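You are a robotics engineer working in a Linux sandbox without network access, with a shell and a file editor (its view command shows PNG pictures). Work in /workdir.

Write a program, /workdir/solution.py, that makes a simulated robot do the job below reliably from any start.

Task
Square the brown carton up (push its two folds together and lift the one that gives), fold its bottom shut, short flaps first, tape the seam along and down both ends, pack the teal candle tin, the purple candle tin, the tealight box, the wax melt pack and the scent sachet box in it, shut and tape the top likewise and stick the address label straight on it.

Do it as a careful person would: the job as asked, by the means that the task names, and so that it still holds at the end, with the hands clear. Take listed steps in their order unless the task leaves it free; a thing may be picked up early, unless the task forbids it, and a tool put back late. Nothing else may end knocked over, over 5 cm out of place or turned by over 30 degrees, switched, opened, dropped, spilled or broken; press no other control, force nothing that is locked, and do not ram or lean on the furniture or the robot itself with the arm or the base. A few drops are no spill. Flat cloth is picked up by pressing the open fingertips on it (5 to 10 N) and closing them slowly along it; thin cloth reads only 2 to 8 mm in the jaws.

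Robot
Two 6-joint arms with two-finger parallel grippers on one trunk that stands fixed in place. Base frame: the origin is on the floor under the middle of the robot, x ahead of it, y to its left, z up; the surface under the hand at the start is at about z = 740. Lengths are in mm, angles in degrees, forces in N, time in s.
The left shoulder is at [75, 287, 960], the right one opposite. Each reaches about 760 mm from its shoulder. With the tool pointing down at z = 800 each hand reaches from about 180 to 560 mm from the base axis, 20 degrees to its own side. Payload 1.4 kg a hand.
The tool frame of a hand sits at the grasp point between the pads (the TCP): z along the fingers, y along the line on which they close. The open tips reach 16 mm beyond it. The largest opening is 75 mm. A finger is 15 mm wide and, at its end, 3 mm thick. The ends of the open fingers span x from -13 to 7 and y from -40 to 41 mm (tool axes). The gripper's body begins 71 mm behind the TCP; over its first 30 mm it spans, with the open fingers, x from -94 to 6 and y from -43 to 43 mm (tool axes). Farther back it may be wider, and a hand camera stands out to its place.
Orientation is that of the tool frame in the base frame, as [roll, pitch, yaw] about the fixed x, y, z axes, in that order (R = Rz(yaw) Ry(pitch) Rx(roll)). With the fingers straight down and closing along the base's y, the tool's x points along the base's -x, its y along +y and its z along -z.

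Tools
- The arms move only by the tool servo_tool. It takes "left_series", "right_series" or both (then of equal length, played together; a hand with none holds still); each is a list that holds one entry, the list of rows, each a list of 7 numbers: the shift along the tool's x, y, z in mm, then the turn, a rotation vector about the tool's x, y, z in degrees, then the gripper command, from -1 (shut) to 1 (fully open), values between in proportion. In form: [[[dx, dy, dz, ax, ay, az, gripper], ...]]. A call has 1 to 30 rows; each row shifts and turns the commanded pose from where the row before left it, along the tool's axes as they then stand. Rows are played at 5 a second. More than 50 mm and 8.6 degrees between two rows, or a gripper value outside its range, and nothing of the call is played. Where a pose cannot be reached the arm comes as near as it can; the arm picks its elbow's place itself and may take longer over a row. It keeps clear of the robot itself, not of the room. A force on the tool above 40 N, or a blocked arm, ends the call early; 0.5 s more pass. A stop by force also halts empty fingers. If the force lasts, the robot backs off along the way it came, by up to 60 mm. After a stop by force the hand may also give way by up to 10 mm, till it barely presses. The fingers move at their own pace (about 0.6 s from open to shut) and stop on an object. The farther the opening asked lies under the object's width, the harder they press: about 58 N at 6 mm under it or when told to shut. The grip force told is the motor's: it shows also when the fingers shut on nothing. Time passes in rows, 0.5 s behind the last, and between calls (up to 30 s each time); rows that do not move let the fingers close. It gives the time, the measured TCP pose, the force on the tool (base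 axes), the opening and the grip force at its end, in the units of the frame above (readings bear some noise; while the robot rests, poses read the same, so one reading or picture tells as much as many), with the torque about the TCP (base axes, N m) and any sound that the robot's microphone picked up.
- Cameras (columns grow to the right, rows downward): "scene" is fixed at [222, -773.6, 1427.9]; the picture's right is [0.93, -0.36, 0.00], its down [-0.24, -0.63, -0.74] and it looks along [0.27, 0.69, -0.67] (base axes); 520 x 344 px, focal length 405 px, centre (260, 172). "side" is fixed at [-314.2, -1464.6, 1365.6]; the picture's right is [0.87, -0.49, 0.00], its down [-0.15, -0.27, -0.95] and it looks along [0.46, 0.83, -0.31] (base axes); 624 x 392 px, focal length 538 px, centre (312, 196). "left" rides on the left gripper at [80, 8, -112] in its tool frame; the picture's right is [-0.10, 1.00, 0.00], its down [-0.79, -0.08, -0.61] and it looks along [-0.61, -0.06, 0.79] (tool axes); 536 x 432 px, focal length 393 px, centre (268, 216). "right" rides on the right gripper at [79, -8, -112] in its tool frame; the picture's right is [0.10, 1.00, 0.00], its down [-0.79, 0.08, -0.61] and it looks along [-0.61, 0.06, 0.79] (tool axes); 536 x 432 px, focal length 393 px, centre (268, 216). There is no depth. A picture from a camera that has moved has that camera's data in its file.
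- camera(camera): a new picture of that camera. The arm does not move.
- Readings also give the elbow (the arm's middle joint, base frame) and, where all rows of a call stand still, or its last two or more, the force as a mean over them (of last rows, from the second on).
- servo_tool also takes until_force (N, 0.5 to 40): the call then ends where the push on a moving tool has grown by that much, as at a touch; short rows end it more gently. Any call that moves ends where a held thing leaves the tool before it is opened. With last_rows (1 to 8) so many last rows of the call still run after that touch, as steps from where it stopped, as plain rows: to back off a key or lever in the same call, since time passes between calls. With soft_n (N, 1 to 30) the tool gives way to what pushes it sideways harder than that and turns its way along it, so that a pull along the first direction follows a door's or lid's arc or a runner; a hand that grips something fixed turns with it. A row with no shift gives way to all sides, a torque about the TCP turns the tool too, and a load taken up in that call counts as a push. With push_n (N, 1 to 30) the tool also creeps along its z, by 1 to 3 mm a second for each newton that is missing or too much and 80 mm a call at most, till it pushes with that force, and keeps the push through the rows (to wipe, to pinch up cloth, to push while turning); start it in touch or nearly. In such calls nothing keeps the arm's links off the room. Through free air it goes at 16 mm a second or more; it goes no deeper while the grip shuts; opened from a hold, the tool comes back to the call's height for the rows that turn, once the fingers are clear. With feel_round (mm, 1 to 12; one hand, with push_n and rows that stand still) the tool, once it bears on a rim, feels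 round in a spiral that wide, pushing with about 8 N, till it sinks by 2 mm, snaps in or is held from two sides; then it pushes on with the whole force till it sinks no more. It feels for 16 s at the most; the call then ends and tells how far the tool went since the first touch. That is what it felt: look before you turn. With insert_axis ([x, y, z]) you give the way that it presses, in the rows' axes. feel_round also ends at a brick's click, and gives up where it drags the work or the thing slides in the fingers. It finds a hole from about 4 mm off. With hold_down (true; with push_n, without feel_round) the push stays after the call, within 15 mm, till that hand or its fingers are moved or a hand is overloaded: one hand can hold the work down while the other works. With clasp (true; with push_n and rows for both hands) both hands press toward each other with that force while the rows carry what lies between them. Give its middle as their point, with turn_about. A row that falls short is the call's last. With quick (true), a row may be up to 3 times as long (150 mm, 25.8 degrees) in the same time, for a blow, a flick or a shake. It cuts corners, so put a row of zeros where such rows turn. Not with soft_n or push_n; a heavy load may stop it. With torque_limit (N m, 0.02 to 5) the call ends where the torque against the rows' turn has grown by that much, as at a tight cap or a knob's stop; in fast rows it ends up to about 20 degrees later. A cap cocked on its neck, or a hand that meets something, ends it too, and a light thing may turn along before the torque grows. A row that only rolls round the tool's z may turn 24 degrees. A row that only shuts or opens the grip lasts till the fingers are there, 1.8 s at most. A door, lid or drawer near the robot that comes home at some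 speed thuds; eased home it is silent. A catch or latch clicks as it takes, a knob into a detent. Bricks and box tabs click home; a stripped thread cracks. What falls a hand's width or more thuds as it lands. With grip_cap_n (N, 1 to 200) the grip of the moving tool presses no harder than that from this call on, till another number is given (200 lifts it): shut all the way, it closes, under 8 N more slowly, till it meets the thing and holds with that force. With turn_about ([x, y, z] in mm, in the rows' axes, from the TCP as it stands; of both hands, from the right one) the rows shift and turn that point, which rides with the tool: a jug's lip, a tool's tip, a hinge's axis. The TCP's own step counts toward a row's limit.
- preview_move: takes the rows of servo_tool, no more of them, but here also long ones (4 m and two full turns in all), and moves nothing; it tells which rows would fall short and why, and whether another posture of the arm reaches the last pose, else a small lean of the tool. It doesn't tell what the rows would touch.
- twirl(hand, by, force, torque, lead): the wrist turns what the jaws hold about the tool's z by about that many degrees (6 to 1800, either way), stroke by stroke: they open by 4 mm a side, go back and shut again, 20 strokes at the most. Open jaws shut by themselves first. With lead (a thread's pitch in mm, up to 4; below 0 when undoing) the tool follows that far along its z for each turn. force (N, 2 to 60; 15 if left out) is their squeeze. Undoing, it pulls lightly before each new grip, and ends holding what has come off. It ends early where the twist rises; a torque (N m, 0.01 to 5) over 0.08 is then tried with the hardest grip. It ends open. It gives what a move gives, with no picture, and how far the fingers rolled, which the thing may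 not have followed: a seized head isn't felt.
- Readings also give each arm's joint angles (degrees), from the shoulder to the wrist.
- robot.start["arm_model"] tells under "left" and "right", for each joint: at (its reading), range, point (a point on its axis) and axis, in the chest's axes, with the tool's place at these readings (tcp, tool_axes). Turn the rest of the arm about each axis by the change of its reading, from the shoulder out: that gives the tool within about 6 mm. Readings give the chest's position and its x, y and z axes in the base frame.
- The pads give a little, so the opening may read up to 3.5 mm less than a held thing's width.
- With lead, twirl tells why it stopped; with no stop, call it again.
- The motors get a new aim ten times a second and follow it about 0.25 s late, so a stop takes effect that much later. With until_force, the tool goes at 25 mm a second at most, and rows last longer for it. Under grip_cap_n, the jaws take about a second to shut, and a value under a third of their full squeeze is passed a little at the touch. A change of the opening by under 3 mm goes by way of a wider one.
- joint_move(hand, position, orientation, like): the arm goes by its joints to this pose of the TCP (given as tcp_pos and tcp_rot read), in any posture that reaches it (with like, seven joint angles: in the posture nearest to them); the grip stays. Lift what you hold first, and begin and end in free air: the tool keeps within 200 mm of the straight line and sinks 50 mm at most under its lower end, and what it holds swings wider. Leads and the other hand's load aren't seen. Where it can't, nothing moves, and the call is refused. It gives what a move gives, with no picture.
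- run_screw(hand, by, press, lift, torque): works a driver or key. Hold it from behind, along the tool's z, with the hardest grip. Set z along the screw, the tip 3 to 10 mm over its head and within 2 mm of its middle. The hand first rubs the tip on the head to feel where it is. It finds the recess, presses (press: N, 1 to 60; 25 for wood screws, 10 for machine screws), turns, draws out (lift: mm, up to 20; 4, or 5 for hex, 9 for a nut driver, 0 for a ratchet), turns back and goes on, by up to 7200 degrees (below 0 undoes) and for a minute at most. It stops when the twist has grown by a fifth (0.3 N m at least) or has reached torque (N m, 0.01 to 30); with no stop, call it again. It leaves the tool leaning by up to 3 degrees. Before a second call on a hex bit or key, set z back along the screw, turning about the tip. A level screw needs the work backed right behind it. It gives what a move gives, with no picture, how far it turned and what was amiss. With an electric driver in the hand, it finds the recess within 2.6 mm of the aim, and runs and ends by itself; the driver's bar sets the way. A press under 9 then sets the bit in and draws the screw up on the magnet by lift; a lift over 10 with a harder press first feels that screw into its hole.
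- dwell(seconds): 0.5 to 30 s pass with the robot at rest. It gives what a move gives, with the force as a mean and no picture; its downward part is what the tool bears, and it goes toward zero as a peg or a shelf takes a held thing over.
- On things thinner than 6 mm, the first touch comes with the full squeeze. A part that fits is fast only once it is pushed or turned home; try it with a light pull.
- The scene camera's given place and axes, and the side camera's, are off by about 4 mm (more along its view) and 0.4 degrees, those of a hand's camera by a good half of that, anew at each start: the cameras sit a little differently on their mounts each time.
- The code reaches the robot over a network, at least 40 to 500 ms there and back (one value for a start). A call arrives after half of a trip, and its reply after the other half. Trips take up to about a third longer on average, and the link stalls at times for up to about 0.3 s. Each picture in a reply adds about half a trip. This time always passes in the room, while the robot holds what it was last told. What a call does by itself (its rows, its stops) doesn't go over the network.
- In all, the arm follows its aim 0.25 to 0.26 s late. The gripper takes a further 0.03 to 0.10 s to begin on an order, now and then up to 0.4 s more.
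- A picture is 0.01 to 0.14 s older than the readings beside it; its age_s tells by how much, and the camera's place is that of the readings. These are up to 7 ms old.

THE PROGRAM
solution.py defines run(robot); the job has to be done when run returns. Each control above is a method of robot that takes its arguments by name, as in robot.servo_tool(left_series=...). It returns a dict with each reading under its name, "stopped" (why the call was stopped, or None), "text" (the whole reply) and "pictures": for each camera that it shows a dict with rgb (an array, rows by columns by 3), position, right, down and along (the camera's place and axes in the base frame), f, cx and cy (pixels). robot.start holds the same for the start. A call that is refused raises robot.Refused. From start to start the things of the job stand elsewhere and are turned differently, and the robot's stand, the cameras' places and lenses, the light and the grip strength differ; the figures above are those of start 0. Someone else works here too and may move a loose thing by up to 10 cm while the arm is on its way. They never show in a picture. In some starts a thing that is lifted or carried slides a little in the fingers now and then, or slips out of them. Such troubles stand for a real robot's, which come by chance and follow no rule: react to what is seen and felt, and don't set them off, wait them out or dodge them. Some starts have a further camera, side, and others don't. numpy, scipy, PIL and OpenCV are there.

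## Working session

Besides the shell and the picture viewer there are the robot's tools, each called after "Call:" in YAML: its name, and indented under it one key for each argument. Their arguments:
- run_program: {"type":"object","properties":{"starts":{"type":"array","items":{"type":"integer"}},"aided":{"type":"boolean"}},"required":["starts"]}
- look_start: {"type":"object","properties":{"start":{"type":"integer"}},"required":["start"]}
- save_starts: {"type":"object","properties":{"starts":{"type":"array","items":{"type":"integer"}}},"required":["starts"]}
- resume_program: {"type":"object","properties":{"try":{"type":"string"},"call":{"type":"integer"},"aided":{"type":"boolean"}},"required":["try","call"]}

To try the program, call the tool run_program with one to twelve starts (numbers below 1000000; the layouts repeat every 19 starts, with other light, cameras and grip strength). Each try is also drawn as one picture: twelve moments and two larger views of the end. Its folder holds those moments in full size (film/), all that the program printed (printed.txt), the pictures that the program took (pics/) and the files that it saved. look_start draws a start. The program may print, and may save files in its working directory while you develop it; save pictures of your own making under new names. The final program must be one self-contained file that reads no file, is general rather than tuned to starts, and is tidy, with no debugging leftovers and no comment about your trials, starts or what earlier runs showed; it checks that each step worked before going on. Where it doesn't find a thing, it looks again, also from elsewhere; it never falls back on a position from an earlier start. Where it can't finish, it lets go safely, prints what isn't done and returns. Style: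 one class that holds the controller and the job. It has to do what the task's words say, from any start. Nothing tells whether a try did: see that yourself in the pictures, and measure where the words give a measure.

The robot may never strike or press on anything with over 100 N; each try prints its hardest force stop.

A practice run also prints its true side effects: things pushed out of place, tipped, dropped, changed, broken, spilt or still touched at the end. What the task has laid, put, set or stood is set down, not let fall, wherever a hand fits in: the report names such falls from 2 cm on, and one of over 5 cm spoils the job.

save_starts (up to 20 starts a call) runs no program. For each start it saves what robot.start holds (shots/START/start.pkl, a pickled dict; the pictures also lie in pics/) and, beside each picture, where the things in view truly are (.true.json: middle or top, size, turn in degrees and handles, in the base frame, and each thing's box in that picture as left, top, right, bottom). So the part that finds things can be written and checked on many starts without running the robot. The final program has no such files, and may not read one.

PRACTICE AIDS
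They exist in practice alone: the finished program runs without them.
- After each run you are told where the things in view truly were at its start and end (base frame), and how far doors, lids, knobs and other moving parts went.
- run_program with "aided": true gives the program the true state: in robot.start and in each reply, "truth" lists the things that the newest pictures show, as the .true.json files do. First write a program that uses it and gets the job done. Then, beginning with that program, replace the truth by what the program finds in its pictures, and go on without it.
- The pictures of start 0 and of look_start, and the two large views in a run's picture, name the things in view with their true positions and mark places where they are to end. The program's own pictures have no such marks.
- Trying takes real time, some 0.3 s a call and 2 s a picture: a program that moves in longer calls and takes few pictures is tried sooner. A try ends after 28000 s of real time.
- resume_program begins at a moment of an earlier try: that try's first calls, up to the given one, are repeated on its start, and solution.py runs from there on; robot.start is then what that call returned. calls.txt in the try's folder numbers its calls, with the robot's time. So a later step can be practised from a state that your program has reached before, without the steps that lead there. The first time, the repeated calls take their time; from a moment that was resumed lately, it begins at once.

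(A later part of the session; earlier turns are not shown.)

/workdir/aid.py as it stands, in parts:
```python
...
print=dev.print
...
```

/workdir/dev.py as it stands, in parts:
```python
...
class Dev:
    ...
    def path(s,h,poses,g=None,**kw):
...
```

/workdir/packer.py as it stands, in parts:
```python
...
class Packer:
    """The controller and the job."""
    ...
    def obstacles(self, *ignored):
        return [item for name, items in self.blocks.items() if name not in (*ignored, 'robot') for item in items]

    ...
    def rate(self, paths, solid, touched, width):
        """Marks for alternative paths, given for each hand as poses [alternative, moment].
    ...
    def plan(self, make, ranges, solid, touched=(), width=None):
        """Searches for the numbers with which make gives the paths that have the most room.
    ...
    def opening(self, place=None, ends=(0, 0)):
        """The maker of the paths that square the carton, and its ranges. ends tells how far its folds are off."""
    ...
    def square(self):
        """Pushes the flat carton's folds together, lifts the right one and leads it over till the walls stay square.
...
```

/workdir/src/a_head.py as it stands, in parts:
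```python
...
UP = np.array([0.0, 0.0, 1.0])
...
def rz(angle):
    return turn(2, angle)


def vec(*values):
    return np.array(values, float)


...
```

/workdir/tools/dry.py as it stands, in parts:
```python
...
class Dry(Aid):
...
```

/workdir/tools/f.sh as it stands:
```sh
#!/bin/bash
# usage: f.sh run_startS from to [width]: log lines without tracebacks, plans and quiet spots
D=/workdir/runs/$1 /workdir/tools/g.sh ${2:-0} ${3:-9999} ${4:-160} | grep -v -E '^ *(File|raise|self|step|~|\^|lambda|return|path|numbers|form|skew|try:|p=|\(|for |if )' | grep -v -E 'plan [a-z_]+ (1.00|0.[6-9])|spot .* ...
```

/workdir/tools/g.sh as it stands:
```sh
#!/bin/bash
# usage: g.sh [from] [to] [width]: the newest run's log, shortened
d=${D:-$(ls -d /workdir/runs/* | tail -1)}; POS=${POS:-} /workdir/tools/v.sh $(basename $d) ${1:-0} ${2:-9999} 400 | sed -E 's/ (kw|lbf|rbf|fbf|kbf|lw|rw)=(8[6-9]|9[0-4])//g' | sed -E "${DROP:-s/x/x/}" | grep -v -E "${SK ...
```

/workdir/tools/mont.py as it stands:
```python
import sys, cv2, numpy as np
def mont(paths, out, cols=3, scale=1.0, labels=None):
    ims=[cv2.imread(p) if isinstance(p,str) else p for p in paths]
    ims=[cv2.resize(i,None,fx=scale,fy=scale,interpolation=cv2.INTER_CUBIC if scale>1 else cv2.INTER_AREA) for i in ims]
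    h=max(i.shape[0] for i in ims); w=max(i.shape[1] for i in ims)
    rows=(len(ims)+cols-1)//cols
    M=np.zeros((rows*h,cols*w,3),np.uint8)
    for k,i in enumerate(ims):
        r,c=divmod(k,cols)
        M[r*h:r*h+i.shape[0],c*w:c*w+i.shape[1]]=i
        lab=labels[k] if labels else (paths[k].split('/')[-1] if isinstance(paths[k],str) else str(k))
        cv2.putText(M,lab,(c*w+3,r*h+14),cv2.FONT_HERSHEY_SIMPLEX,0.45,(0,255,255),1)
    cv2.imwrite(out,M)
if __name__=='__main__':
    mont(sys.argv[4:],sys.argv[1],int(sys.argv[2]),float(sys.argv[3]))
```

```bash
cd /workdir; sed -n 120,200p aid.py; grep -n "OPENING =" -A2 src/a_head.py; cat src/b_motion.py
```

```text
    if t is None: return None
    c=vec(*t['centre']); y=t['yaw']+90*(name==LABEL)
    if name==CARTON:
        if s.shapes[name][1][0][:,2].max()<20:
            if t not in s.seen: return '?'
            c=c+rz(y)@vec(78.5,-2,0)
        else:
            W={t['name'].split()[2]:t for t in s.seen if t['name'].endswith(' wall')}
            if 'left' in W and 'right' in W: a,b=(vec(*W[k]['centre']) for k in('left','right')); c=(a+b)/2; y=heading(b-a)
            elif 'back' in W and t in s.seen: c=(c+W['back']['centre'])/2
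            else: return '?'
    return f0([*(pl[:2]-c[:2]),0 if 'tin' in name else wrap(pl[2]-y,180)])
Aid.err=_err
def resume(robot,path):
    r=robot.dwell(seconds=0.5); robot.start.update(r); p=Aid(robot); st=p.state; p.load(path); p.state=st; p.calls+=1; p.aim={h:true_pose(h,p.command[h],p.error[h]) for h in HANDS} if 'aim' not in pickle.load(open('/workdir/runs/'+path+'.state','rb')) else p.aim; return p
VERB=[0]; GOODSLOG=[0]; LABELLOG=[0]
def _play(s,paths,*a,**k):
    if VERB[0]==2 and len(paths)==2 and len(paths['left'])>3:
        for goals in zip(*paths.values()):
            r=_play(s,{h:[g] for h,g in zip(paths,goals)},*a,**k)
        return r
    r=Packer.play(s,paths,*a,**k)
    if VERB[0]: print('   ',s.calls,*[h[0].upper()+f0(s.tip(h))+'lag'+f1(s.lag(h))+f0(s.force(h)) for h in paths],s.tr())
    return r
Aid.play=_play
STEPS='survey square upend far shut tape upright teal purple tealight wax scent near2 shut2 tape2 laid label gun'.split()
def auto(robot):
    "resumes from the newest saved state that has this time and pose; returns the packer and the next step"
    import glob
    for f in sorted(glob.glob('/workdir/runs/*/*.state'),reverse=True)[:3000]:
        try: st=pickle.load(open(f,'rb'))['state']
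        except Exception: continue
        if abs(st['time_s']-robot.start['time_s'])<8 and all(np.linalg.norm(np.subtract(st[h+'_tcp_pos'],robot.start[h+'_tcp_pos']))<6 for h in HANDS):
            path=f[len('/workdir/runs/'):-6]; print('from',path); tag=path.split('/')[1]
            return resume(robot,path),STEPS.index(tag)+1 if tag in STEPS else tag
    raise Exception('no state')
def ends(p):
    for h in HANDS: p.park(h)
    p.look('scene')
    p.peek('left',p.on_carton(-107,0,-40),300,(0,45,0)); p.park('left')
    p.peek('right',p.on_carton(107,0,-40),300,(70,20,0)); p.park('right')
def _marked(name):
    def f(s,*a,**k):
        if hasattr(s,'pic'): pickle.dump(s.fields(),open(f'{name}@{s.calls}.state','wb'))
        loud=name in LOUD_IN and not VERB[0]
        if loud: VERB[0]=1
        try: return getattr(super(Aid,s),name)(*a,**k)
        finally:
            if loud: VERB[0]=0
    return f
LOUD_IN=set()
for _n in 'square stand_up shove fold_long tape take_gun stow true_up draw_in drag carry take_label tape_up tape_down fold hold_flaps'.split(): setattr(Aid,_n,_marked(_n))
52:OPENING = np.array([0, 0, 20, 30, 45, 60, 70, 80, 90, 100, 105, 112, 115, 125, 135, 145, 120, 100, 80.0])
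53-# Its forms: the span across it, the height of its walls and how far the long flaps on top of them are folded
54-TUBE, UPENDED, SEALED = (253, 153, 90), (153, 177, 0), (153, 179, 90)


def gun_rotation(trail, lean):
    """The gun nose down, its nose leaning by this much toward the heading that it leaves the tape at."""
    return rz(trail) @ rx(90) @ rz(np.asarray(lean, float) - 90)


class Packer:
    """The controller and the job."""

    def __init__(self, robot):
        self.robot = robot
        self.state = robot.start
        self.error = {'left': np.zeros(12), 'right': np.zeros(12), 'scene': np.zeros(6)}
        self.command = {hand: self.reading(hand) for hand in HANDS}
        self.aim = dict(self.command)
        self.sag = {hand: np.zeros(3) for hand in HANDS}
        self.weight = dict.fromkeys(HANDS)
        self.grip = {hand: OPEN if self.width(hand) > OPEN - 5 else 0.0 for hand in HANDS}
        self.held = dict.fromkeys(HANDS)
        self.holding = set()
        self.taken = None
        self.gun_home = None
        self.label = None
        self.seat = 5.3
        self.form = None
        self.grey = {}
        self.places = {}
        self.shapes = dict(SHAPES)
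        self.random = np.random.default_rng(1)
        self.blocks = {'table': [block((500, 0, TABLE - 50), np.eye(3), (700, 1200, 50))],
                       'robot': [block(centre, np.eye(3), half) for centre, half in BODY]}

    # Readings

    def reading(self, hand):
        rot = Rotation.from_euler('xyz', self.state[hand + '_tcp_rot'], degrees=True).as_matrix()
        return vec(*self.state[hand + '_tcp_pos']), rot

    def pose(self, hand):
        return true_pose(hand, self.reading(hand), self.error[hand])

    def lag(self, hand):
        return tip_of(self.aim[hand]) - self.tip(hand)

    def tip(self, hand):
        return tip_of(self.pose(hand))

    def width(self, hand):
        return self.state[hand + '_grip_width']

    def joints(self, hand):
        return inverse(hand, self.pose(hand))

    def told(self, hand, joints):
        """What an arm's joints read in a posture; the robot keeps to its limits by these."""
        error = self.error[hand]
        return inverse(hand, corrected(forward(hand, joints)[0], -error[6:])) - error[:6]

    def slack(self, hand, joints):
        """How far the nearest joint is from its end, or the hand's camera from its own upper arm."""
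        (pos, rot), (shoulder, elbow, *_) = forward(hand, np.nan_to_num(joints))
        gaps = [np.linalg.norm(pos + rot @ CAMERA - shoulder - share * (elbow - shoulder), axis=-1)
                for share in (0, 0.25, 0.5)]
        return np.minimum(slack(self.told(hand, joints)), (np.min(gaps, 0) - 70) / 3)

    def force(self, hand):
        return vec(*self.state.get(hand + '_mean force', self.state[hand + '_wrist_force']))

    def effort(self, hand):
        """The push of the fingertips, told from how far they stay behind their aim.

        Along an axis on which the arm hardly gives, that tells more of friction than of force.
        """
        lever = levers(hand, self.joints(hand), self.tip(hand))
        gives, axes = np.linalg.eigh(1000 * lever.T @ (lever / STIFFNESS[:, None]))
        return axes @ (self.lag(hand) @ axes / np.maximum(gives, 0.55))

    # Motion

    def order(self, hand, aim):
        """What to tell a soft arm so that it comes to rest at its aim."""
        if self.weight[hand] is not None:
            aim = loaded(hand, aim, (aim[0] + aim[1] @ self.weight[hand], GUN_WEIGHT * UP))
        return read_pose(hand, (aim[0] + self.sag[hand], aim[1]), self.error[hand])

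    def play(self, paths, step=40.0, rest=0, **options):
        """Moves the hands together through their lists of aims. Returns why they stopped short, or None."""
        dense = {hand: [self.command[hand]] for hand in paths}
        for goals in zip(*paths.values()):
            goals = [self.order(hand, goal) for hand, goal in zip(paths, goals)]
            gaps = np.array([apart(dense[hand][-1], goal) for hand, goal in zip(paths, goals)])
            count = max(1, int(np.ceil((gaps / (step, min(8.0, step / 3))).max())))
            for hand, goal in zip(paths, goals):
                start = dense[hand][-1]
                dense[hand] += [blend(start, goal, (k + 1) / count) for k in range(count)]
        self.aim.update({hand: path[-1] for hand, path in paths.items()})
        rows = {}
        for hand, poses in dense.items():
            poses += poses[-1:] * rest
            rows[hand] = [[*(a[1].T @ (b[0] - a[0])).tolist(),
                           *Rotation.from_matrix(a[1].T @ b[1]).as_rotvec(degrees=True).tolist(),
                           float(2 * self.grip[hand] / OPEN - 1)] for a, b in zip(poses, poses[1:])]
        count = len(next(iter(rows.values())))
        for first in range(0, count, 30):
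            self.state = self.robot.servo_tool(
                **{hand + '_series': [rows[hand][first:first + 30]] for hand in rows}, **options)
            self.command.update({hand: dense[hand][min(first + 30, count)] for hand in paths})
            short = [hand for hand in paths if any(key.startswith(hand + ' hand out') for key in self.state)]
            for hand in HANDS if self.state['stopped'] else short:
                self.command[hand] = self.reading(hand)
            if self.state['stopped'] or short:
                self.aim.update({hand: self.pose(hand) for hand in (HANDS if self.state['stopped'] else paths)})
            if any(self.held[hand] is not None and self.width(hand) < 5 for hand in paths):
                raise Slipped
            if self.state['stopped'] or short:
                return self.state['stopped'] or 'out of reach'
        return None

    def move(self, hand, *poses, **options):
        return self.play({hand: poses}, **options)

    def shift(self, hand, offset, **options):
        return self.move(hand, shifted(self.aim[hand], offset), **options)

    def follow(self, paths, limit, press=0, beside=None):
        """Leads fingertips along poses against what resists them, with up to this force.

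        With press, they bear down with that force instead of keeping their height. beside has aims for another hand.
        Returns their efforts at the poses that they got to.
        """
        ways = vec(1, 1, not press)
        efforts = []
        for k, goals in enumerate(zip(*paths.values())):
            for _ in range(3):
                aims = {hand: [pushing(hand, goal, capped(ways * self.effort(hand), limit) - press * UP)]
                        for hand, goal in zip(paths, goals)}
                stopped = self.play({**aims, **{hand: [path[k]] for hand, path in (beside or {}).items()}}, step=10)
                behind = max(np.linalg.norm(ways * (tip_of(goal) - self.tip(hand))) for hand, goal in zip(paths, goals))
                if stopped or behind < 5:
                    break
            if stopped or behind > 25:
                break
            efforts.append([np.linalg.norm(self.effort(hand)) for hand in paths])
        return efforts

    def descend(self, hand, pose, height):
        """Lowers open fingers round a thing, with a halt at this height to feel whether they have come down on it."""
        for goal in (shifted(pose, height * UP), pose):
            if self.move(hand, goal, step=15) or self.lag(hand)[2] < -7:
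                self.log('landed', self.lag(hand))
                raise Slipped

    def feel(self, steps, count, give):
        """Moves hands by their steps until their fingertips stay behind by give. Returns where they met something."""
        lags = {hand: [] for hand in steps}
        met = {}
        for _ in range(count):
            moving = [hand for hand in steps if hand not in met]
            stopped = self.play({hand: [shifted(self.aim[hand], steps[hand])] for hand in moving})
            for hand in moving:
                way = steps[hand] / np.linalg.norm(steps[hand])
                lags[hand].append(self.lag(hand) @ way)
                behind = lags[hand][-1] - min(lags[hand])
                if stopped or behind > give:
                    met[hand] = self.tip(hand) - 0.45 * behind * way
                    self.sag[hand] += np.clip(min(lags[hand]), -3, 3) * way
                elif behind < 1.5:
                    self.sag[hand] += 0.7 * (self.lag(hand) - lags[hand][-1] * way)
            if len(met) == len(steps):
                return met
        return None

    def wait(self, seconds):
        self.state = self.robot.dwell(seconds=seconds)

    def set_grip(self, hand, width, **options):
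        self.grip[hand] = width
        self.move(hand, self.aim[hand], **options)

    def free(self, hand):
        """Takes the push off a hand and lifts it off what it touches."""
        pose = self.pose(hand)
        if apart(self.aim[hand], pose)[0] > 8 or self.room(hand, self.joints(hand)) < 10:
            self.move(hand, pose, shifted(pose, 80 * UP), step=15)

    def obstacles(self, *ignored):
        return [item for name, items in self.blocks.items() if name not in (*ignored, 'robot') for item in items]

    def hull(self, hand, joints, width=None):
        return hull(hand, joints, self.grip[hand] if width is None else width, self.held[hand])

    def gaps(self, postures, width=None):
        """How much nearer the arms may come to the body, and to each other. An arm with no posture stays as it is."""
        hulls = {hand: self.hull(hand, self.told(hand, postures[hand]), width) for hand in postures}
        body = np.min([clearance(*balls, self.blocks['robot']) for balls in hulls.values()], 0)
        arms = spacing(*[hulls.get(hand) or self.hull(hand, self.told(hand, self.joints(hand))) for hand in HANDS])
        return np.nan_to_num(body) - BODY_GAP, np.nan_to_num(arms) - ARM_GAP

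    def room(self, hand, joints):
        """For each posture, how far the arm stays from things, from the other arm and from its joints' ends."""
        return np.fmin.reduce([clearance(*self.hull(hand, joints), self.obstacles()), 4 * self.slack(hand, joints),
                               *self.gaps({hand: joints})])

    def route(self, hand, start, goal):
        """Joint postures that lead from start to goal clear of everything."""
        def line(first, second):
            count = int(np.abs((second - first) * LEVER).sum() / 15) + 2
            return first + (second - first) * np.linspace(0, 1, count)[:, None]

        def free(first, second):
            path = line(first, second)
            needed = np.minimum.reduce([np.full(len(path), float(wanted))] + [
                have - 2 + slope * np.abs((path - end) * LEVER).sum(-1) for end, have in ends])
            return (self.room(hand, path) >= needed).all()

        ends = [(end, self.room(hand, end)) for end in (start, goal)]
        for wanted, slope in ((30, 0.15), (15, 0.15), (6, 0.15), (6, 0.05), (0, 0.015)):
            if free(start, goal):
                return line(start, goal)
            trees = [[[start]], [[goal]]]
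            for attempt in range(250):
                grown, other = trees[attempt % 2], trees[1 - attempt % 2]
                branch = grown[self.random.integers(len(grown))]
                pos, rot = forward(hand, branch[-1])[0]
                node = inverse(hand, (pos + self.random.normal((0, 0, 50), 50), rot))
                if slack(node) < 3 or attempt % 3 == 2:
                    node = branch[-1] + self.random.normal(0, (15, 12, 12, 25, 25, 30))
                if not free(branch[-1], node):
                    continue
                grown.append(branch + [node])
                for twig in sorted(other, key=lambda twig: np.abs((twig[-1] - node) * LEVER).sum())[:2]:
                    if free(node, twig[-1]):
                        nodes = (branch + [node] + twig[::-1])[::1 if attempt % 2 == 0 else -1]
                        path = []
                        while len(nodes) > 1:
                            far = next(k for k in range(len(nodes) - 1, 0, -1)
                                       if k == 1 or free(nodes[0], nodes[k]))
                            path.append(line(nodes[0], nodes[far]))
                            nodes = nodes[far:]
                        return np.vstack(path)
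        raise Failed(f'the {hand} hand finds no free way')

    def travel(self, hand, goal, step=40.0):
        """Takes a hand through free air to a pose."""
        target = inverse(hand, goal)
        if self.slack(hand, target) < 0:
            raise Failed(f'the {hand} hand cannot reach where it has to go')
        for _ in range(3):
            start = inverse(hand, self.aim[hand])
            path = self.route(hand, start if slack(start) > 0 else self.joints(hand), target)
            poses = [self.aim[hand]]
            dense = list(zip(*forward(hand, path)[0]))
            for pose, following in zip(dense, dense[1:]):
                distance, angle = apart(poses[-1], following)
                if distance > step or angle > min(8.0, step / 3):
                    poses.append(pose)
            if not self.move(hand, *poses[1:], goal, step=step):
                self.sag[hand] = capped(self.sag[hand] + self.lag(hand), 10)
                return
        raise Failed(f'the {hand} hand was stopped on its way')

    def rate(self, paths, solid, touched, width):
        """Marks for alternative paths, given for each hand as poses [alternative, moment].

        A mark of 1 means room enough; below 0 something is in the way. There are marks for the joints' ends,
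        for the blocks and for the other arm. The fingers' ends may meet the touched blocks.
        """
        joints = {hand: inverse(hand, path) for hand, path in paths.items()}
        marks = [np.fmax(self.slack(hand, joints[hand]) / 12, -2 - stretch(hand, paths[hand]) / 200).min(-1)
                 for hand in paths]
        reach = np.min(marks, 0)
        able = reach > -1.5
        joints = {hand: angles[able] for hand, angles in joints.items()}
        rooms = [np.minimum(clearance(centres, radii, solid) / 15,
                            clearance(centres[..., -BEHIND:, :], radii[-BEHIND:], touched) / 10)
                 for centres, radii in (self.hull(hand, angles, width) for hand, angles in joints.items())]
        rooms += [gap / 15 for gap in self.gaps(joints, width)[:len(self.holding | set(paths))]]
        for room in rooms:
            marks.append(reach.copy())
            marks[-1][able] = room.min(-1)
        return np.minimum(marks, 1)

    def plan(self, make, ranges, solid, touched=(), width=None):
        """Searches for the numbers with which make gives the paths that have the most room.

        Each range is (lowest, liked, highest). Returns the numbers and their lowest mark.
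        """
        low, liked, high = np.array(ranges, float).T
        best = None
        for _ in range(3):
            numbers = np.vstack([liked, self.random.triangular(low, liked, high, (400, len(low)))])
            elite, scores = np.zeros((0, len(low))), np.zeros((0, 2))
            for attempt in range(20):
                marks = self.rate(make(*numbers.T[..., None]), solid, touched, width)
                cost = (((numbers - liked) / (high - low)) ** 2).sum(-1) * (1 if attempt < 4 else 0.4)
                scores = np.vstack([scores, np.stack([marks.min(0) + 0.3 * marks.sum(0) - cost, marks.min(0)], -1)])
                order = np.argsort(-scores[:, 0])[:24]
                elite, scores = np.vstack([elite, numbers])[order], scores[order]
                if attempt >= 3 and scores[0, 1] > 0.9:
                    break
                first, second, third = elite[self.random.integers(len(elite), size=(3, 90))]
                numbers = first + 0.7 * (second - third) + self.random.normal(0, 0.02, first.shape) * (high - low)
                numbers = np.clip(numbers, low, high)
            if best is None or scores[0, 1] > best[1]:
                best = elite[0], scores[0, 1]
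            if best[1] > 0.45 or len(low) < 5:
                break
        return best

    def gather(self, poses, width=0.0):
        """Takes one hand or both through free air to their poses."""
        if width is not None:
            self.grip.update(dict.fromkeys(poses, width))
        for hand in set(HANDS) - set(poses) - self.holding:
            self.park(hand)
        for hand in sorted(poses, key=lambda hand: -self.room(hand, inverse(hand, poses[hand]))):
            self.travel(hand, poses[hand])

    def settle(self, hand, goal, **options):
        """Moves a hand to a pose in free air and makes up for what it stays short of it."""
        self.move(hand, goal, **options)
        for _ in range(2):
            if np.linalg.norm(self.lag(hand)) > 1.5:
                self.sag[hand] = capped(self.sag[hand] + self.lag(hand), 12)
                self.move(hand, goal)
```

View /workdir/runs/106_start25/s154_scene.jpg

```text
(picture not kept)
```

```bash
cd /workdir; for s in 40; do echo == $s; tools/f.sh 106_start$s 0 9999 190 | grep -v -E "^ *[0-9]+ (spot|took|put) " | head -120 | awk 'NR<14 || NR>40' | cut -c1-175; done
```

```text
== 40
33 edge 401.5903534331589 0.085 0.002 C(323 -225 742)y-90t0
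33 layout 184.0 [ 335. -280. -91.3] [ 412.5 -230. -64.8] [ 431.2 -220. -65.1] [ 333.6 -300.4 -89.8] [476.6 17.3 0.4] [ 378.7 -655.7 4.5] C(323 -225 742)y-90t0
33 start C(323 -225 742)y-90t0
33 plan carrying -1.41 [ 43. -20. -34. -5.] 0.2s
 why left slack 2@1 q[ 32. 77. 34. 50. 50. -62.]; solid -21 label ball -35 moment 1; touched 28 table ball -10 moment 1; gap 440@1
96 dragged 1 True
129 opened None 5.3
149 dragged 2 True
192 prised -11 -37 kw=134 lw=46 rw=46
192 opened True 4.3 kw=134 lw=46 rw=46
206 inspect (253, 153, 90) [ 405.8 -251.3 -175.5 -61.4] [0.1 0.2 0.1 0.2] C(333 -184 742)y-87t0 kw=150 rw=30
209 inspect (253, 153, 90) [ 405.5 -251.1 -174.7 -65.7] [0.1 0.1 0.1 0.2] C(333 -184 742)y-87t0 kw=150 rw=30
212 inspect (253, 153, 90) [ 409.3 -251.2 -175.5 -62.9] [0.1 0.1 0.1 0.2] C(333 -184 742)y-87t0 kw=150 rw=30
```

```bash
cd /workdir; grep -n "" runs/106_start40/log.txt | sed -n '5,200p' | grep -v -E "spot (teal|purple|wax|scent|tealight)" | cut -c1-190 | sed 's/ kw=178//' | awk '{print}' | sed -n '1,200p' | grep -n "" | awk -F: '$1>55' | cut -d: -f3- | tail -n +30 | head -90
```

```text
(no output)
```

```bash
cd /workdir; wc -l runs/106_start*/log.txt; cut -c1-200 runs/106_start40/log.txt | sed 's/ kw=178//' | tail -n +4 | head -60
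```

```text
  115 runs/106_start22/log.txt
   58 runs/106_start25/log.txt
   56 runs/106_start30/log.txt
   43 runs/106_start31/log.txt
   51 runs/106_start40/log.txt
  177 runs/106_start41/log.txt
   42 runs/106_start59/log.txt
  542 total
33 plan carrying -1.41 [ 43. -20. -34.  -5.] 0.2s
    why left slack 2@1 q[ 32.  77.  34.  50.  50. -62.]; solid -21 label ball -35 moment 1; touched 28 table ball -10 moment 1; gap 440@1
35 spot tealight box (499 -102 79) moved (-10 0 -1) 1.00 0.75 err (2 8 -0)
41 took tealight box 42.2 R(499 -101 755)(0 0 0)
48 put tealight box [ 0.2  1.1 -5.5] R(245 -32 758)(-3 -5 16)
52 spot tealight box (248 -19 79) moved (3 11 -1) 0.98 0.77 err (-7 34 -0)
55 spot teal candle tin (371 4 -3) moved (-1 -1 0) 1.00 1.00 err (10 4 0)
61 took teal candle tin 52.8 L(370 4 754)(-0 0 1) C(323 -225 742)y-90t0
70 put teal candle tin [-0.  -0.2 -2.5] L(325 90 753)(-2 -0 8) C(323 -225 742)y-90t0
74 spot teal candle tin (326 91 32) moved (1 1 0) 1.00 0.77 err (9 5 0)
76 spot carton (333 -300 -89) moved (-1 1 1) 1.00 0.47 err ?
76 plan drag 1.00 [ 0.  0.  0. 10.] 0.2s
78 spot carton (329 -298 -90) moved (-4 2 -1) 0.98 0.82 err ?
96 dragged 1 True R(329 -280 752)(-2 -5 12)
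99 spot carton (333 -284 -90) moved (-2 -4 1) 0.93 0.50 err ?
99 plan opening 0.61 [ 2. 11. 12.  4.] 2.4s
102 spot carton (328 -283 -92) moved (-5 1 -1) 1.00 0.43 err ?
110 levels (0.1 -6.0) L(333 -79 740)(-2 8 10) R(321 -494 734)(-2 -1 7)
129 opened None 5.3 L(335 -92 750)(1 -1 1) R(321 -434 780)(0 -1 0)
133 spot carton (337 -271 -86) moved (9 12 5) 0.93 0.50 err ?
133 plan drag 1.00 [-120.    0.  -55.   30.  110.    0.    0.   10.] 0.4s
137 spot carton (332 -269 -87) moved (-5 2 -1) 1.00 0.87 err ?
149 dragged 2 True L(338 -157 752)(0 2 8) R(330 -389 752)(-0 1 10)
154 spot carton (339 -276 -91) moved (4 4 -0) 0.93 0.50 err ?
154 plan opening 0.99 [ 8. 20.  8. -0.] 0.9s
157 spot carton (334 -274 -93) moved (-5 2 -1) 1.00 0.42 err ?
165 levels (0.1 -7.7) L(343 -71 740)(-1 5 9) R(324 -486 733)(-2 1 3)
192 prised -11 -37 L(334 -71 742)(-0 3 0) R(337 -397 848)(4 -9 5) kw=134 lw=46 rw=46
192 opened True 4.3 L(334 -71 742)(-0 3 0) R(337 -397 848)(4 -9 5) kw=134 lw=46 rw=46
200 spot carton FAILED
200 spot carton FAILED
206 inspect (253, 153, 90) [ 405.8 -251.3 -175.5  -61.4] [0.1 0.2 0.1 0.2] C(333 -184 742)y-87t0 kw=150 rw=30
209 inspect (253, 153, 90) [ 405.5 -251.1 -174.7  -65.7] [0.1 0.1 0.1 0.2] C(333 -184 742)y-87t0 kw=150 rw=30
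212 inspect (253, 153, 90) [ 409.3 -251.2 -175.5  -62.9] [0.1 0.1 0.1 0.2] C(333 -184 742)y-87t0 kw=150 rw=30
Traceback (most recent call last):
  File "/workdir/aid.py", line 82, in run
    try: f(robot)
         ~^^^^^^^
  File "solution.py", line 17, in run
    p.square_up(); p.save('square'); p.upend(); p.save('upend')
    ~~~~~~~~~~~^^
  File "/workdir/packer.py", line 2391, in square_up
    self.inspect(TUBE)
    ~~~~~~~~~~~~^^^^^^
  File "/workdir/packer.py", line 1512, in inspect
    raise Failed('the carton does not have the form that it should have')
packer.Failed: the carton does not have the form that it should have
```

```bash
cd /workdir; ls runs/106_start40/s*.jpg runs/106_start59/s*.jpg; python3 tools/mont.py view/a.png 2 1 $(ls runs/106_start40/s*.jpg | head -2) $(ls runs/106_start59/s*.jpg | head -2); grep -E "inspect" runs/106_start59/log.txt | cut -c1-200; cut -c1-170 runs/106_start41/log.txt | sed 's/ kw=178//' | grep -v -E "^    [0-9]+ " | tail -n +2 | head -60
```

```text
runs/106_start40/s203_scene.jpg
runs/106_start40/s205_left.jpg
runs/106_start40/s208_right.jpg
runs/106_start40/s211_left.jpg
runs/106_start59/s146_scene.jpg
runs/106_start59/s148_left.jpg
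runs/106_start59/s151_right.jpg
runs/106_start59/s155_left.jpg
149 inspect (253, 153, 90) [ 345.4 -196.2  -89.5    7.7] [0.4 0.3 0.2 0.3] C(312 -191 742)y-92t0 kw=156 rw=24
153 inspect (253, 153, 90) [ 339.6 -202.4 -181.7    4.3] [0.2 0.2 0.4 0.4] C(312 -191 742)y-92t0 kw=156 rw=24
156 inspect (253, 153, 90) [ 338.8 -210.8 -183.5   -2.1] [0.3 0.3 0.4 0.4] C(312 -191 742)y-92t0 kw=156 rw=24
    self.inspect(TUBE)
  File "/workdir/packer.py", line 1512, in inspect
32 layout 176.0 [ 285.  -320.   -94.7] [ 405.  -200.   -62.7] [ 425. -235.  -67.] [ 317.3 -271.3 -102.3] [405.6  43.2   1.1] [ 383.4 -590.1   16. ] C(335 -197 742)y-103t0
32 start C(335 -197 742)y-103t0
34 spot tealight box (317 29 -61) moved (-1 -2 -0) 1.00 1.00 err (-4 -1 -0)
40 took tealight box 41.5 L(307 44 752)(-1 1 1) C(335 -197 742)y-103t0
48 put tealight box [-0.6  1.4 -1.3] L(312 78 750)(1 0 2) C(335 -197 742)y-103t0
52 spot tealight box (322 63 -76) moved (5 3 -1) 1.00 0.60 err (-4 0 0)
54 spot carton (319 -270 -102) moved (1 2 -0) 1.00 0.53 err (3 3 1)
54 plan drag 1.00 [-124.    4.  -57.   36.  123.   22.    6.    6.] 0.4s
58 spot carton (316 -269 -101) moved (-3 1 1) 0.82 0.75 err (1 4 2)
76 dragged 2 True L(295 -193 756)(2 5 15) R(297 -445 750)(2 -2 9) C(297 -239 742)y-96t0
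81 spot carton (289 -315 -95) moved (4 5 -1) 1.00 0.52 err (2 2 1)
81 plan opening 0.12 [-12.  12.   1.   9.] 2.5s
    why left slack 39@11 q[ 46.  53. 121. -49.  59.  52.]; solid 2 label ball -26 moment 11; touched 11 table ball -17 moment 11; gap 43@15
    why right slack 19@0 q[-57.  42.  90.  69.  63. -55.]; solid 15 tape gun ball -29 moment 1; touched 29 table ball -41 moment 1; gap 43@15
85 spot carton (298 -320 -102) moved (9 -5 -7) 0.63 0.32 err (11 -3 -6)
90 levels (6.3 1.6) L(340 -122 746)(-0 2 7) R(253 -526 742)(-1 -1 6) C(297 -239 742)y-96t0
121 opened None 5.3 L(336 -130 750)(-0 1 2) R(277 -396 850)(2 -2 -0) C(310 -229 742)y-99t0
126 spot carton (299 -303 -98) moved (1 16 4) 1.00 0.52 err (3 3 1)
126 plan drag 1.00 [-128.   -0.  -53.   26.  107.    6.   20.    3.] 0.3s
130 spot carton (298 -302 -98) moved (-1 1 0) 0.72 0.78 err (2 4 1)
142 dragged 2 True L(296 -193 755)(3 -0 9) R(285 -427 750)(0 1 6) C(299 -244 742)y-97t0
147 spot carton (291 -320 -96) moved (6 -0 -1) 1.00 0.50 err (4 1 1)
147 plan opening 0.32 [-12.  15.  -1.   8.] 2.4s
    why left slack 36@11 q[ 47.  53. 121. -52.  61.  53.]; solid 5 label ball -15 moment 11; touched 10 table ball -17 moment 11; gap 47@15
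    why right slack 18@0 q[-57.  44.  88.  70.  63. -53.]; solid 15 tape gun ball -29 moment 1; touched 29 table ball -41 moment 1; gap 47@15
151 spot carton (301 -324 -102) moved (9 -4 -7) 0.74 0.32 err (13 -3 -5)
156 levels (6.4 1.4) L(343 -125 747)(-2 3 4) R(255 -531 742)(-1 -1 6) C(299 -244 742)y-97t0
188 prised -23 -62 L(339 -136 750)(0 0 0) R(280 -403 852)(2 -2 -0) C(300 -231 747)y-99t3 kw=177
188 opened True 4.3 L(339 -136 750)(0 0 0) R(280 -403 852)(2 -2 -0) C(300 -231 747)y-99t3 kw=177
  STOP 195 stopped in row 3 (left hand): the force on the tool passed its limit at 52 N (the readings are from after the stop); the commanded pose is now the measured one
197 over L(364 -13 826)(-0 0 -1) R(329 -211 820)(-2 -2 1) C(300 -232 742)y-99t0 FEEDER(13 53 0) kw=177
200 squared L(365 -13 827)(1 -1 -1) R(290 -388 921)(1 0 -0) C(300 -232 742)y-99t0 FEEDER(13 53 0) kw=177
201 spot carton FAILED
201 spot carton FAILED
207 inspect (253, 153, 90) [ 247.3 -376.6 -188.1    3.3] [0.1 0.3 0.3 0.3 0.1 0.1] C(300 -232 742)y-99t0 FEEDER(13 53 0) kw=177
211 inspect (253, 153, 90) [ 301.7 -372.6 -189.1   24.7] [0.1 0.  0.2 0.4 0.2 0.1] C(300 -232 742)y-99t0 FEEDER(13 53 0) kw=177
214 inspect (253, 153, 90) [ 298.3 -364.6 -187.1   20.9] [0.2 0.1 0.3 0.3 0.1 0.2] C(300 -232 742)y-99t0 FEEDER(13 53 0) kw=177
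Traceback (most recent call last):
  File "/workdir/aid.py", line 82, in run
    try: f(robot)
         ~^^^^^^^
  File "solution.py", line 17, in run
    p.square_up(); p.save('square'); p.upend(); p.save('upend')
    ~~~~~~~~~~~^^
  File "/workdir/packer.py", line 2391, in square_up
    self.inspect(TUBE)
    ~~~~~~~~~~~~^^^^^^
  File "/workdir/packer.py", line 1512, in inspect
    raise Failed('the carton does not have the form that it should have')
packer.Failed: the carton does not have the form that it should have
```

View /workdir/view/a.png

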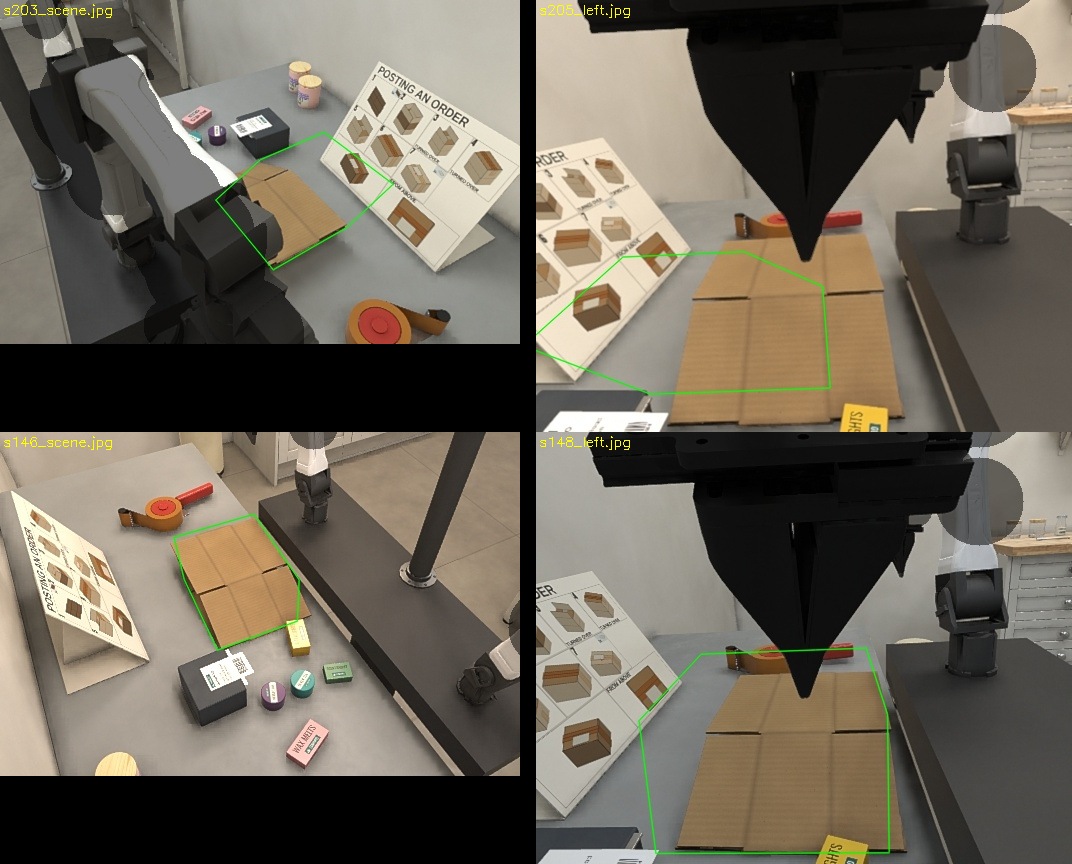

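```bash
cd /workdir; python3 tools/mont.py view/a.png 2 1 runs/106_start41/v081_scene.jpg runs/106_start41/v085_*.jpg runs/106_start22/v0[7-9]*_*.jpg | head -3; cat src/c_survey.py | sed -n '150,220p'; cat tools/dry.py | head -60
```

```text
            self.park(hand)
        self.calibrate(views)
        self.find_poster(views)
        for name in self.shapes:
            if name not in self.places:
                self.seek(name)
        self.find_edges(views)
        del self.blocks['unknown']
        self.places[CARTON][2] = wrap(self.places[CARTON][2] + 90, 180) - 90
        self.places[LABEL][2] = wrap(self.places[LABEL][2], 180)
        for name, place in self.places.items():
            self.note(name, place)

    def spot(self, name, views, needed=0.62):
        """Takes note of a thing if the views show it, be it near its last place or elsewhere."""
        colour, parts = self.shapes[name]
        last = self.places.get(name)

        def guesses():
            if last is not None:
                yield last
            yield from (place for _, place in consensus(views, colour, parts, self.behind)[:1])

        best = None
        for guess in guesses():
            place = fit(views, colour, lambda place: placed(parts, place), guess, (18, 8, 4))
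            marks = [match([view], colour, placed(parts, place)) for view in views]
            agreed = max([agreed for agreed, share in marks if share > 0.25], default=0)
            if agreed > needed:
                best, needed = place, agreed + 0.08
            if agreed > 0.85:
                break
        if best is not None:
            if name != GUN and last is not None:
                best[2] = last[2] + wrap(best[2] - last[2], 180) * (len(parts[0]) < 24)
            self.note(name, best)
        return best is not None

    def approach(self, name, make, ranges, solid, touched, width, cameras=('scene',)):
        """Plans paths at a thing, takes the hands to their beginnings and looks whether it is still there.

        solid and touched are functions that give the blocks. Returns the numbers for make.
        """
        sure = name == CARTON and self.holding
        for _ in range(5):
            before = self.places[name]
            numbers, mark = self.plan(make, ranges, solid(), touched(), width)
            if mark < -0.6:
                raise Failed(f'there is no room for the hands at the {name}')
            self.gather({hand: path[0] for hand, path in spelled(make, numbers).items()}, width)
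            if sure:
                return numbers
            if not self.spot(name, [self.look(camera) for camera in cameras]):
                self.seek(name)
                sure = np.abs(self.places[name] - before).max() < 15
            elif np.abs(self.places[name] - before).max() < 15:
                return numbers
        raise Failed(f'the {name} does not stay in its place')

    def seek(self, name):
        """Looks for a thing from one lookout after the other, the nearest to its last place first."""
        last = self.places.get(name, vec(450, -570 if name == GUN else 100))[:2]
        idle = [hand for hand in HANDS if self.held[hand] is None and hand not in self.holding]
        for hand, target in sorted(LOOKOUTS, key=lambda lookout: np.linalg.norm(lookout[1] - last)):
            if hand in idle:
                view = self.peek(hand, vec(*target, TABLE), 450)
                for free in idle:
                    self.park(free)
                if self.spot(name, [view, self.look('scene')]):
                    return
        raise Failed(f'the {name} is not to be found')
"plans on a saved state with the kinematic stand-in"
import sys; sys.path.insert(0,'/workdir'); sys.path.insert(0,'/workdir/tools')
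import aid,dev,builtins
from aid import *
from fake import Fake
aid.print=print=builtins.print
class Dry(Aid):
        st=pickle.load(open('/workdir/runs/'+path+'.state','rb'))
        r=Fake(17,dict(st['command'])); Packer.__init__(s,r); s.__dict__.update(st); s.state=r.start; s.state['stopped']=None; r.s['stopped']=None
    def look(s,c): return None
    def spot(s,n,v,*a): return True
    def log(s,*a): pass
    def cam(s,c): pass
    def feel(s,steps,count,give): return {h:s.tip(h)+(17 if np.abs(steps[h][2])<1 else 9)*steps[h]/np.linalg.norm(steps[h]) for h in steps}
```

View /workdir/view/a.png

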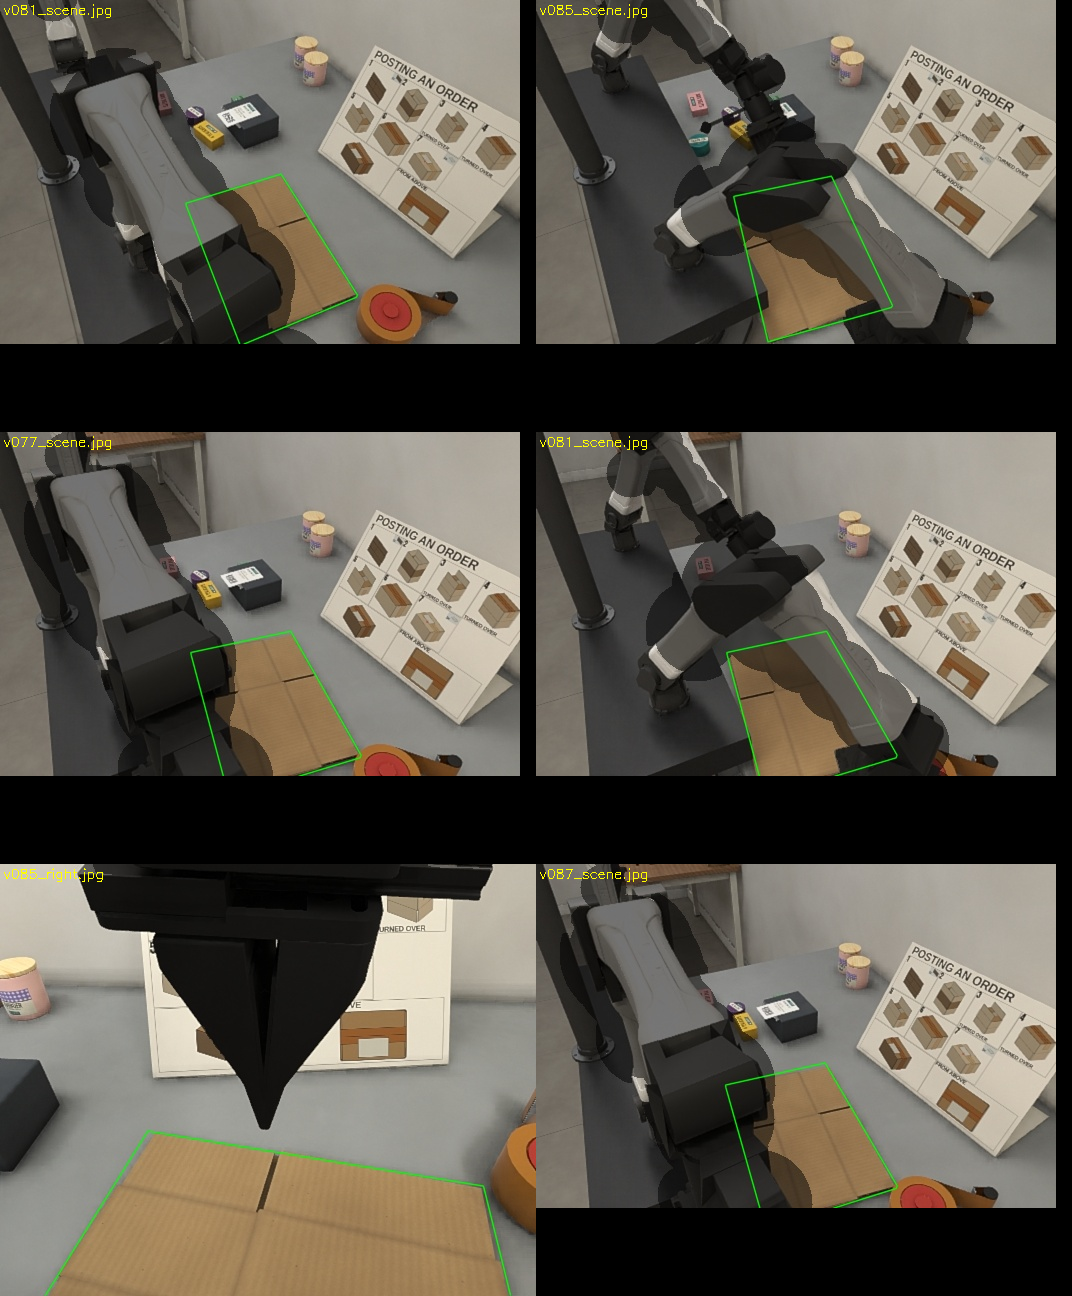

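```bash
cd /workdir; grep -n "def cramped" -A8 src/a_head.py; grep -n "def grid" -A8 src/a_head.py; grep -n "^BODY" -A3 src/a_head.py; cat > view/t7.py <<'E'
import sys; sys.path.insert(0,'/workdir/tools')
from dry import *
from multiprocessing import Pool
def job(a):
    run,place,rng=a
    import glob
    p=Dry(sorted(glob.glob(f'/workdir/runs/{run}/square@*.state'))[0][14:-6]); place=vec(*place)
    make0,ranges=p.opening(place)
    def make(*n):
        P=make0(*n); pos,rot=P['left']; pos=pos.copy(); rot=rot.copy()
        pos[...,12,:]=pos[...,11,:]-52*rz(place[2])[:,0]+15*UP; rot[...,12,:,:]=rot[...,11,:,:]
        return {'left':(pos,rot),'right':P['right']}
    solid=p.obstacles('table',CARTON,*GOODS)
    x,m=Packer.plan(p,make,rng,solid,p.blocks['table'],0)
    marks=p.rate(make(*x[:,None,None]),solid,p.blocks['table'],0)[:,0]
    return place,x.round(),round(m,2),marks.round(2)
np.set_printoptions(precision=2,suppress=True)
for run in ('106_start41',):
    J=[(run,(x,y,yaw),[(-25,0,25),(-5,0,40)]*2) for x in (285,310) for y in (-360,-320,-280) for yaw in (-102,-94,-86)]
    with Pool(4) as P:
        for r in P.map(job,J): print(*r)
E
nproc; python3 view/t7.py
```

```text
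164:def cramped(place):
165-    """Whether a carton that is squared at this place lies too near the robot to be stood up from there."""
166-    return place[0] < 375 + 2.5 * (place[2] + 90)
167-
168-
169-def heading(vector):
170-    return np.degrees(np.arctan2(vector[..., 1], vector[..., 0]))
171-
172-
158:def grid(liked, ranges, count=9):
159-    """A liked place, followed by places that fill the ranges of x, y and yaw."""
160-    places = np.array(np.meshgrid(*[np.linspace(*ends, count) for ends in ranges])).reshape(3, -1).T
161-    return np.vstack([np.clip(liked, *np.transpose(ranges)), places])
162-
163-
164-def cramped(place):
165-    """Whether a carton that is squared at this place lies too near the robot to be stood up from there."""
166-    return place[0] < 375 + 2.5 * (place[2] + 90)
26:BODY = [((35, 0, 835), (125, 435, 25)), ((-50, 0, 1300), (30, 30, 450)),     # boxes: centre and half size
27-        ((60, 300, 900), (45, 45, 50)), ((60, -300, 900), (45, 45, 50))]
28-ARM_SPREAD = [0.4, 0.8, 1.0, 2, 2, 3, 0.6, 0.6, 1.5, 2, 2, 2]     # how far joints and tool are apt to be off
29-SCENE_SPREAD = [0.4, 0.4, 0.4, 4, 4, 8]
2
[ 285. -360. -102.] [-25.  -5.  16.  20.] 0.78 [1.   1.   0.78 0.88 1.   1.  ]
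[ 285. -360.  -94.] [-25.  -0.   4.  17.] 0.31 [1.   0.83 0.85 0.31 1.   1.  ]
[ 285. -360.  -86.] [-24.  -5. -15.  19.] 0.14 [1.   0.65 1.   0.14 0.28 1.  ]
[ 285. -320. -102.] [-4. 39.  6.  3.] -0.25 [ 0.98  1.   -0.25  1.   -0.05  1.  ]
[ 285. -320.  -94.] [22. 14. -2. 11.] -0.0 [ 1.    1.   -0.    1.    0.02  1.  ]
[ 285. -320.  -86.] [-25.  -5.  -2.  22.] 0.37 [1.   0.5  0.39 0.91 0.37 1.  ]
[ 285. -280. -102.] [ 2. 39. -0.  2.] -0.45 [ 1.    1.   -0.45  1.   -0.26  1.  ]
[ 285. -280.  -94.] [18. 13.  9. 12.] -0.17 [ 1.    1.   -0.17  1.    0.02  1.  ]
[ 285. -280.  -86.] [ 3. -5. 25. 13.] -0.22 [ 1.    1.   -0.04  0.5  -0.22  1.  ]
[ 310. -360. -102.] [-21.  -4.   0.  22.] 0.53 [0.9  1.   0.53 0.56 1.   1.  ]
[ 310. -360.  -94.] [-25.  -5.  -8.  20.] 0.17 [1.   1.   0.17 0.26 1.   1.  ]
[ 310. -360.  -86.] [-23.  -5.  -3.  22.] -0.2 [ 1.    0.94  1.   -0.2   1.    1.  ]
[ 310. -320. -102.] [-16.   0.   3.   4.] -1.69 [ 1.    1.   -1.69  1.    1.    1.  ]
[ 310. -320.  -94.] [-13.  28.  -0.  19.] -0.22 [ 1.    1.   -0.22  1.    0.34  1.  ]
[ 310. -320.  -86.] [12.  4.  1. 29.] 0.15 [1.   1.   0.15 0.35 0.22 1.  ]
[ 310. -280. -102.] [ 6. 40. -0.  8.] -1.14 [ 1.    1.   -1.14  1.    1.    1.  ]
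[ 310. -280.  -94.] [-7. 26.  4. 20.] -0.55 [ 1.    1.   -0.55  1.    0.37  1.  ]
[ 310. -280.  -86.] [10.  5. 10. 23.] -0.12 [ 1.    1.   -0.12 -0.08  0.05  1.  ]
```

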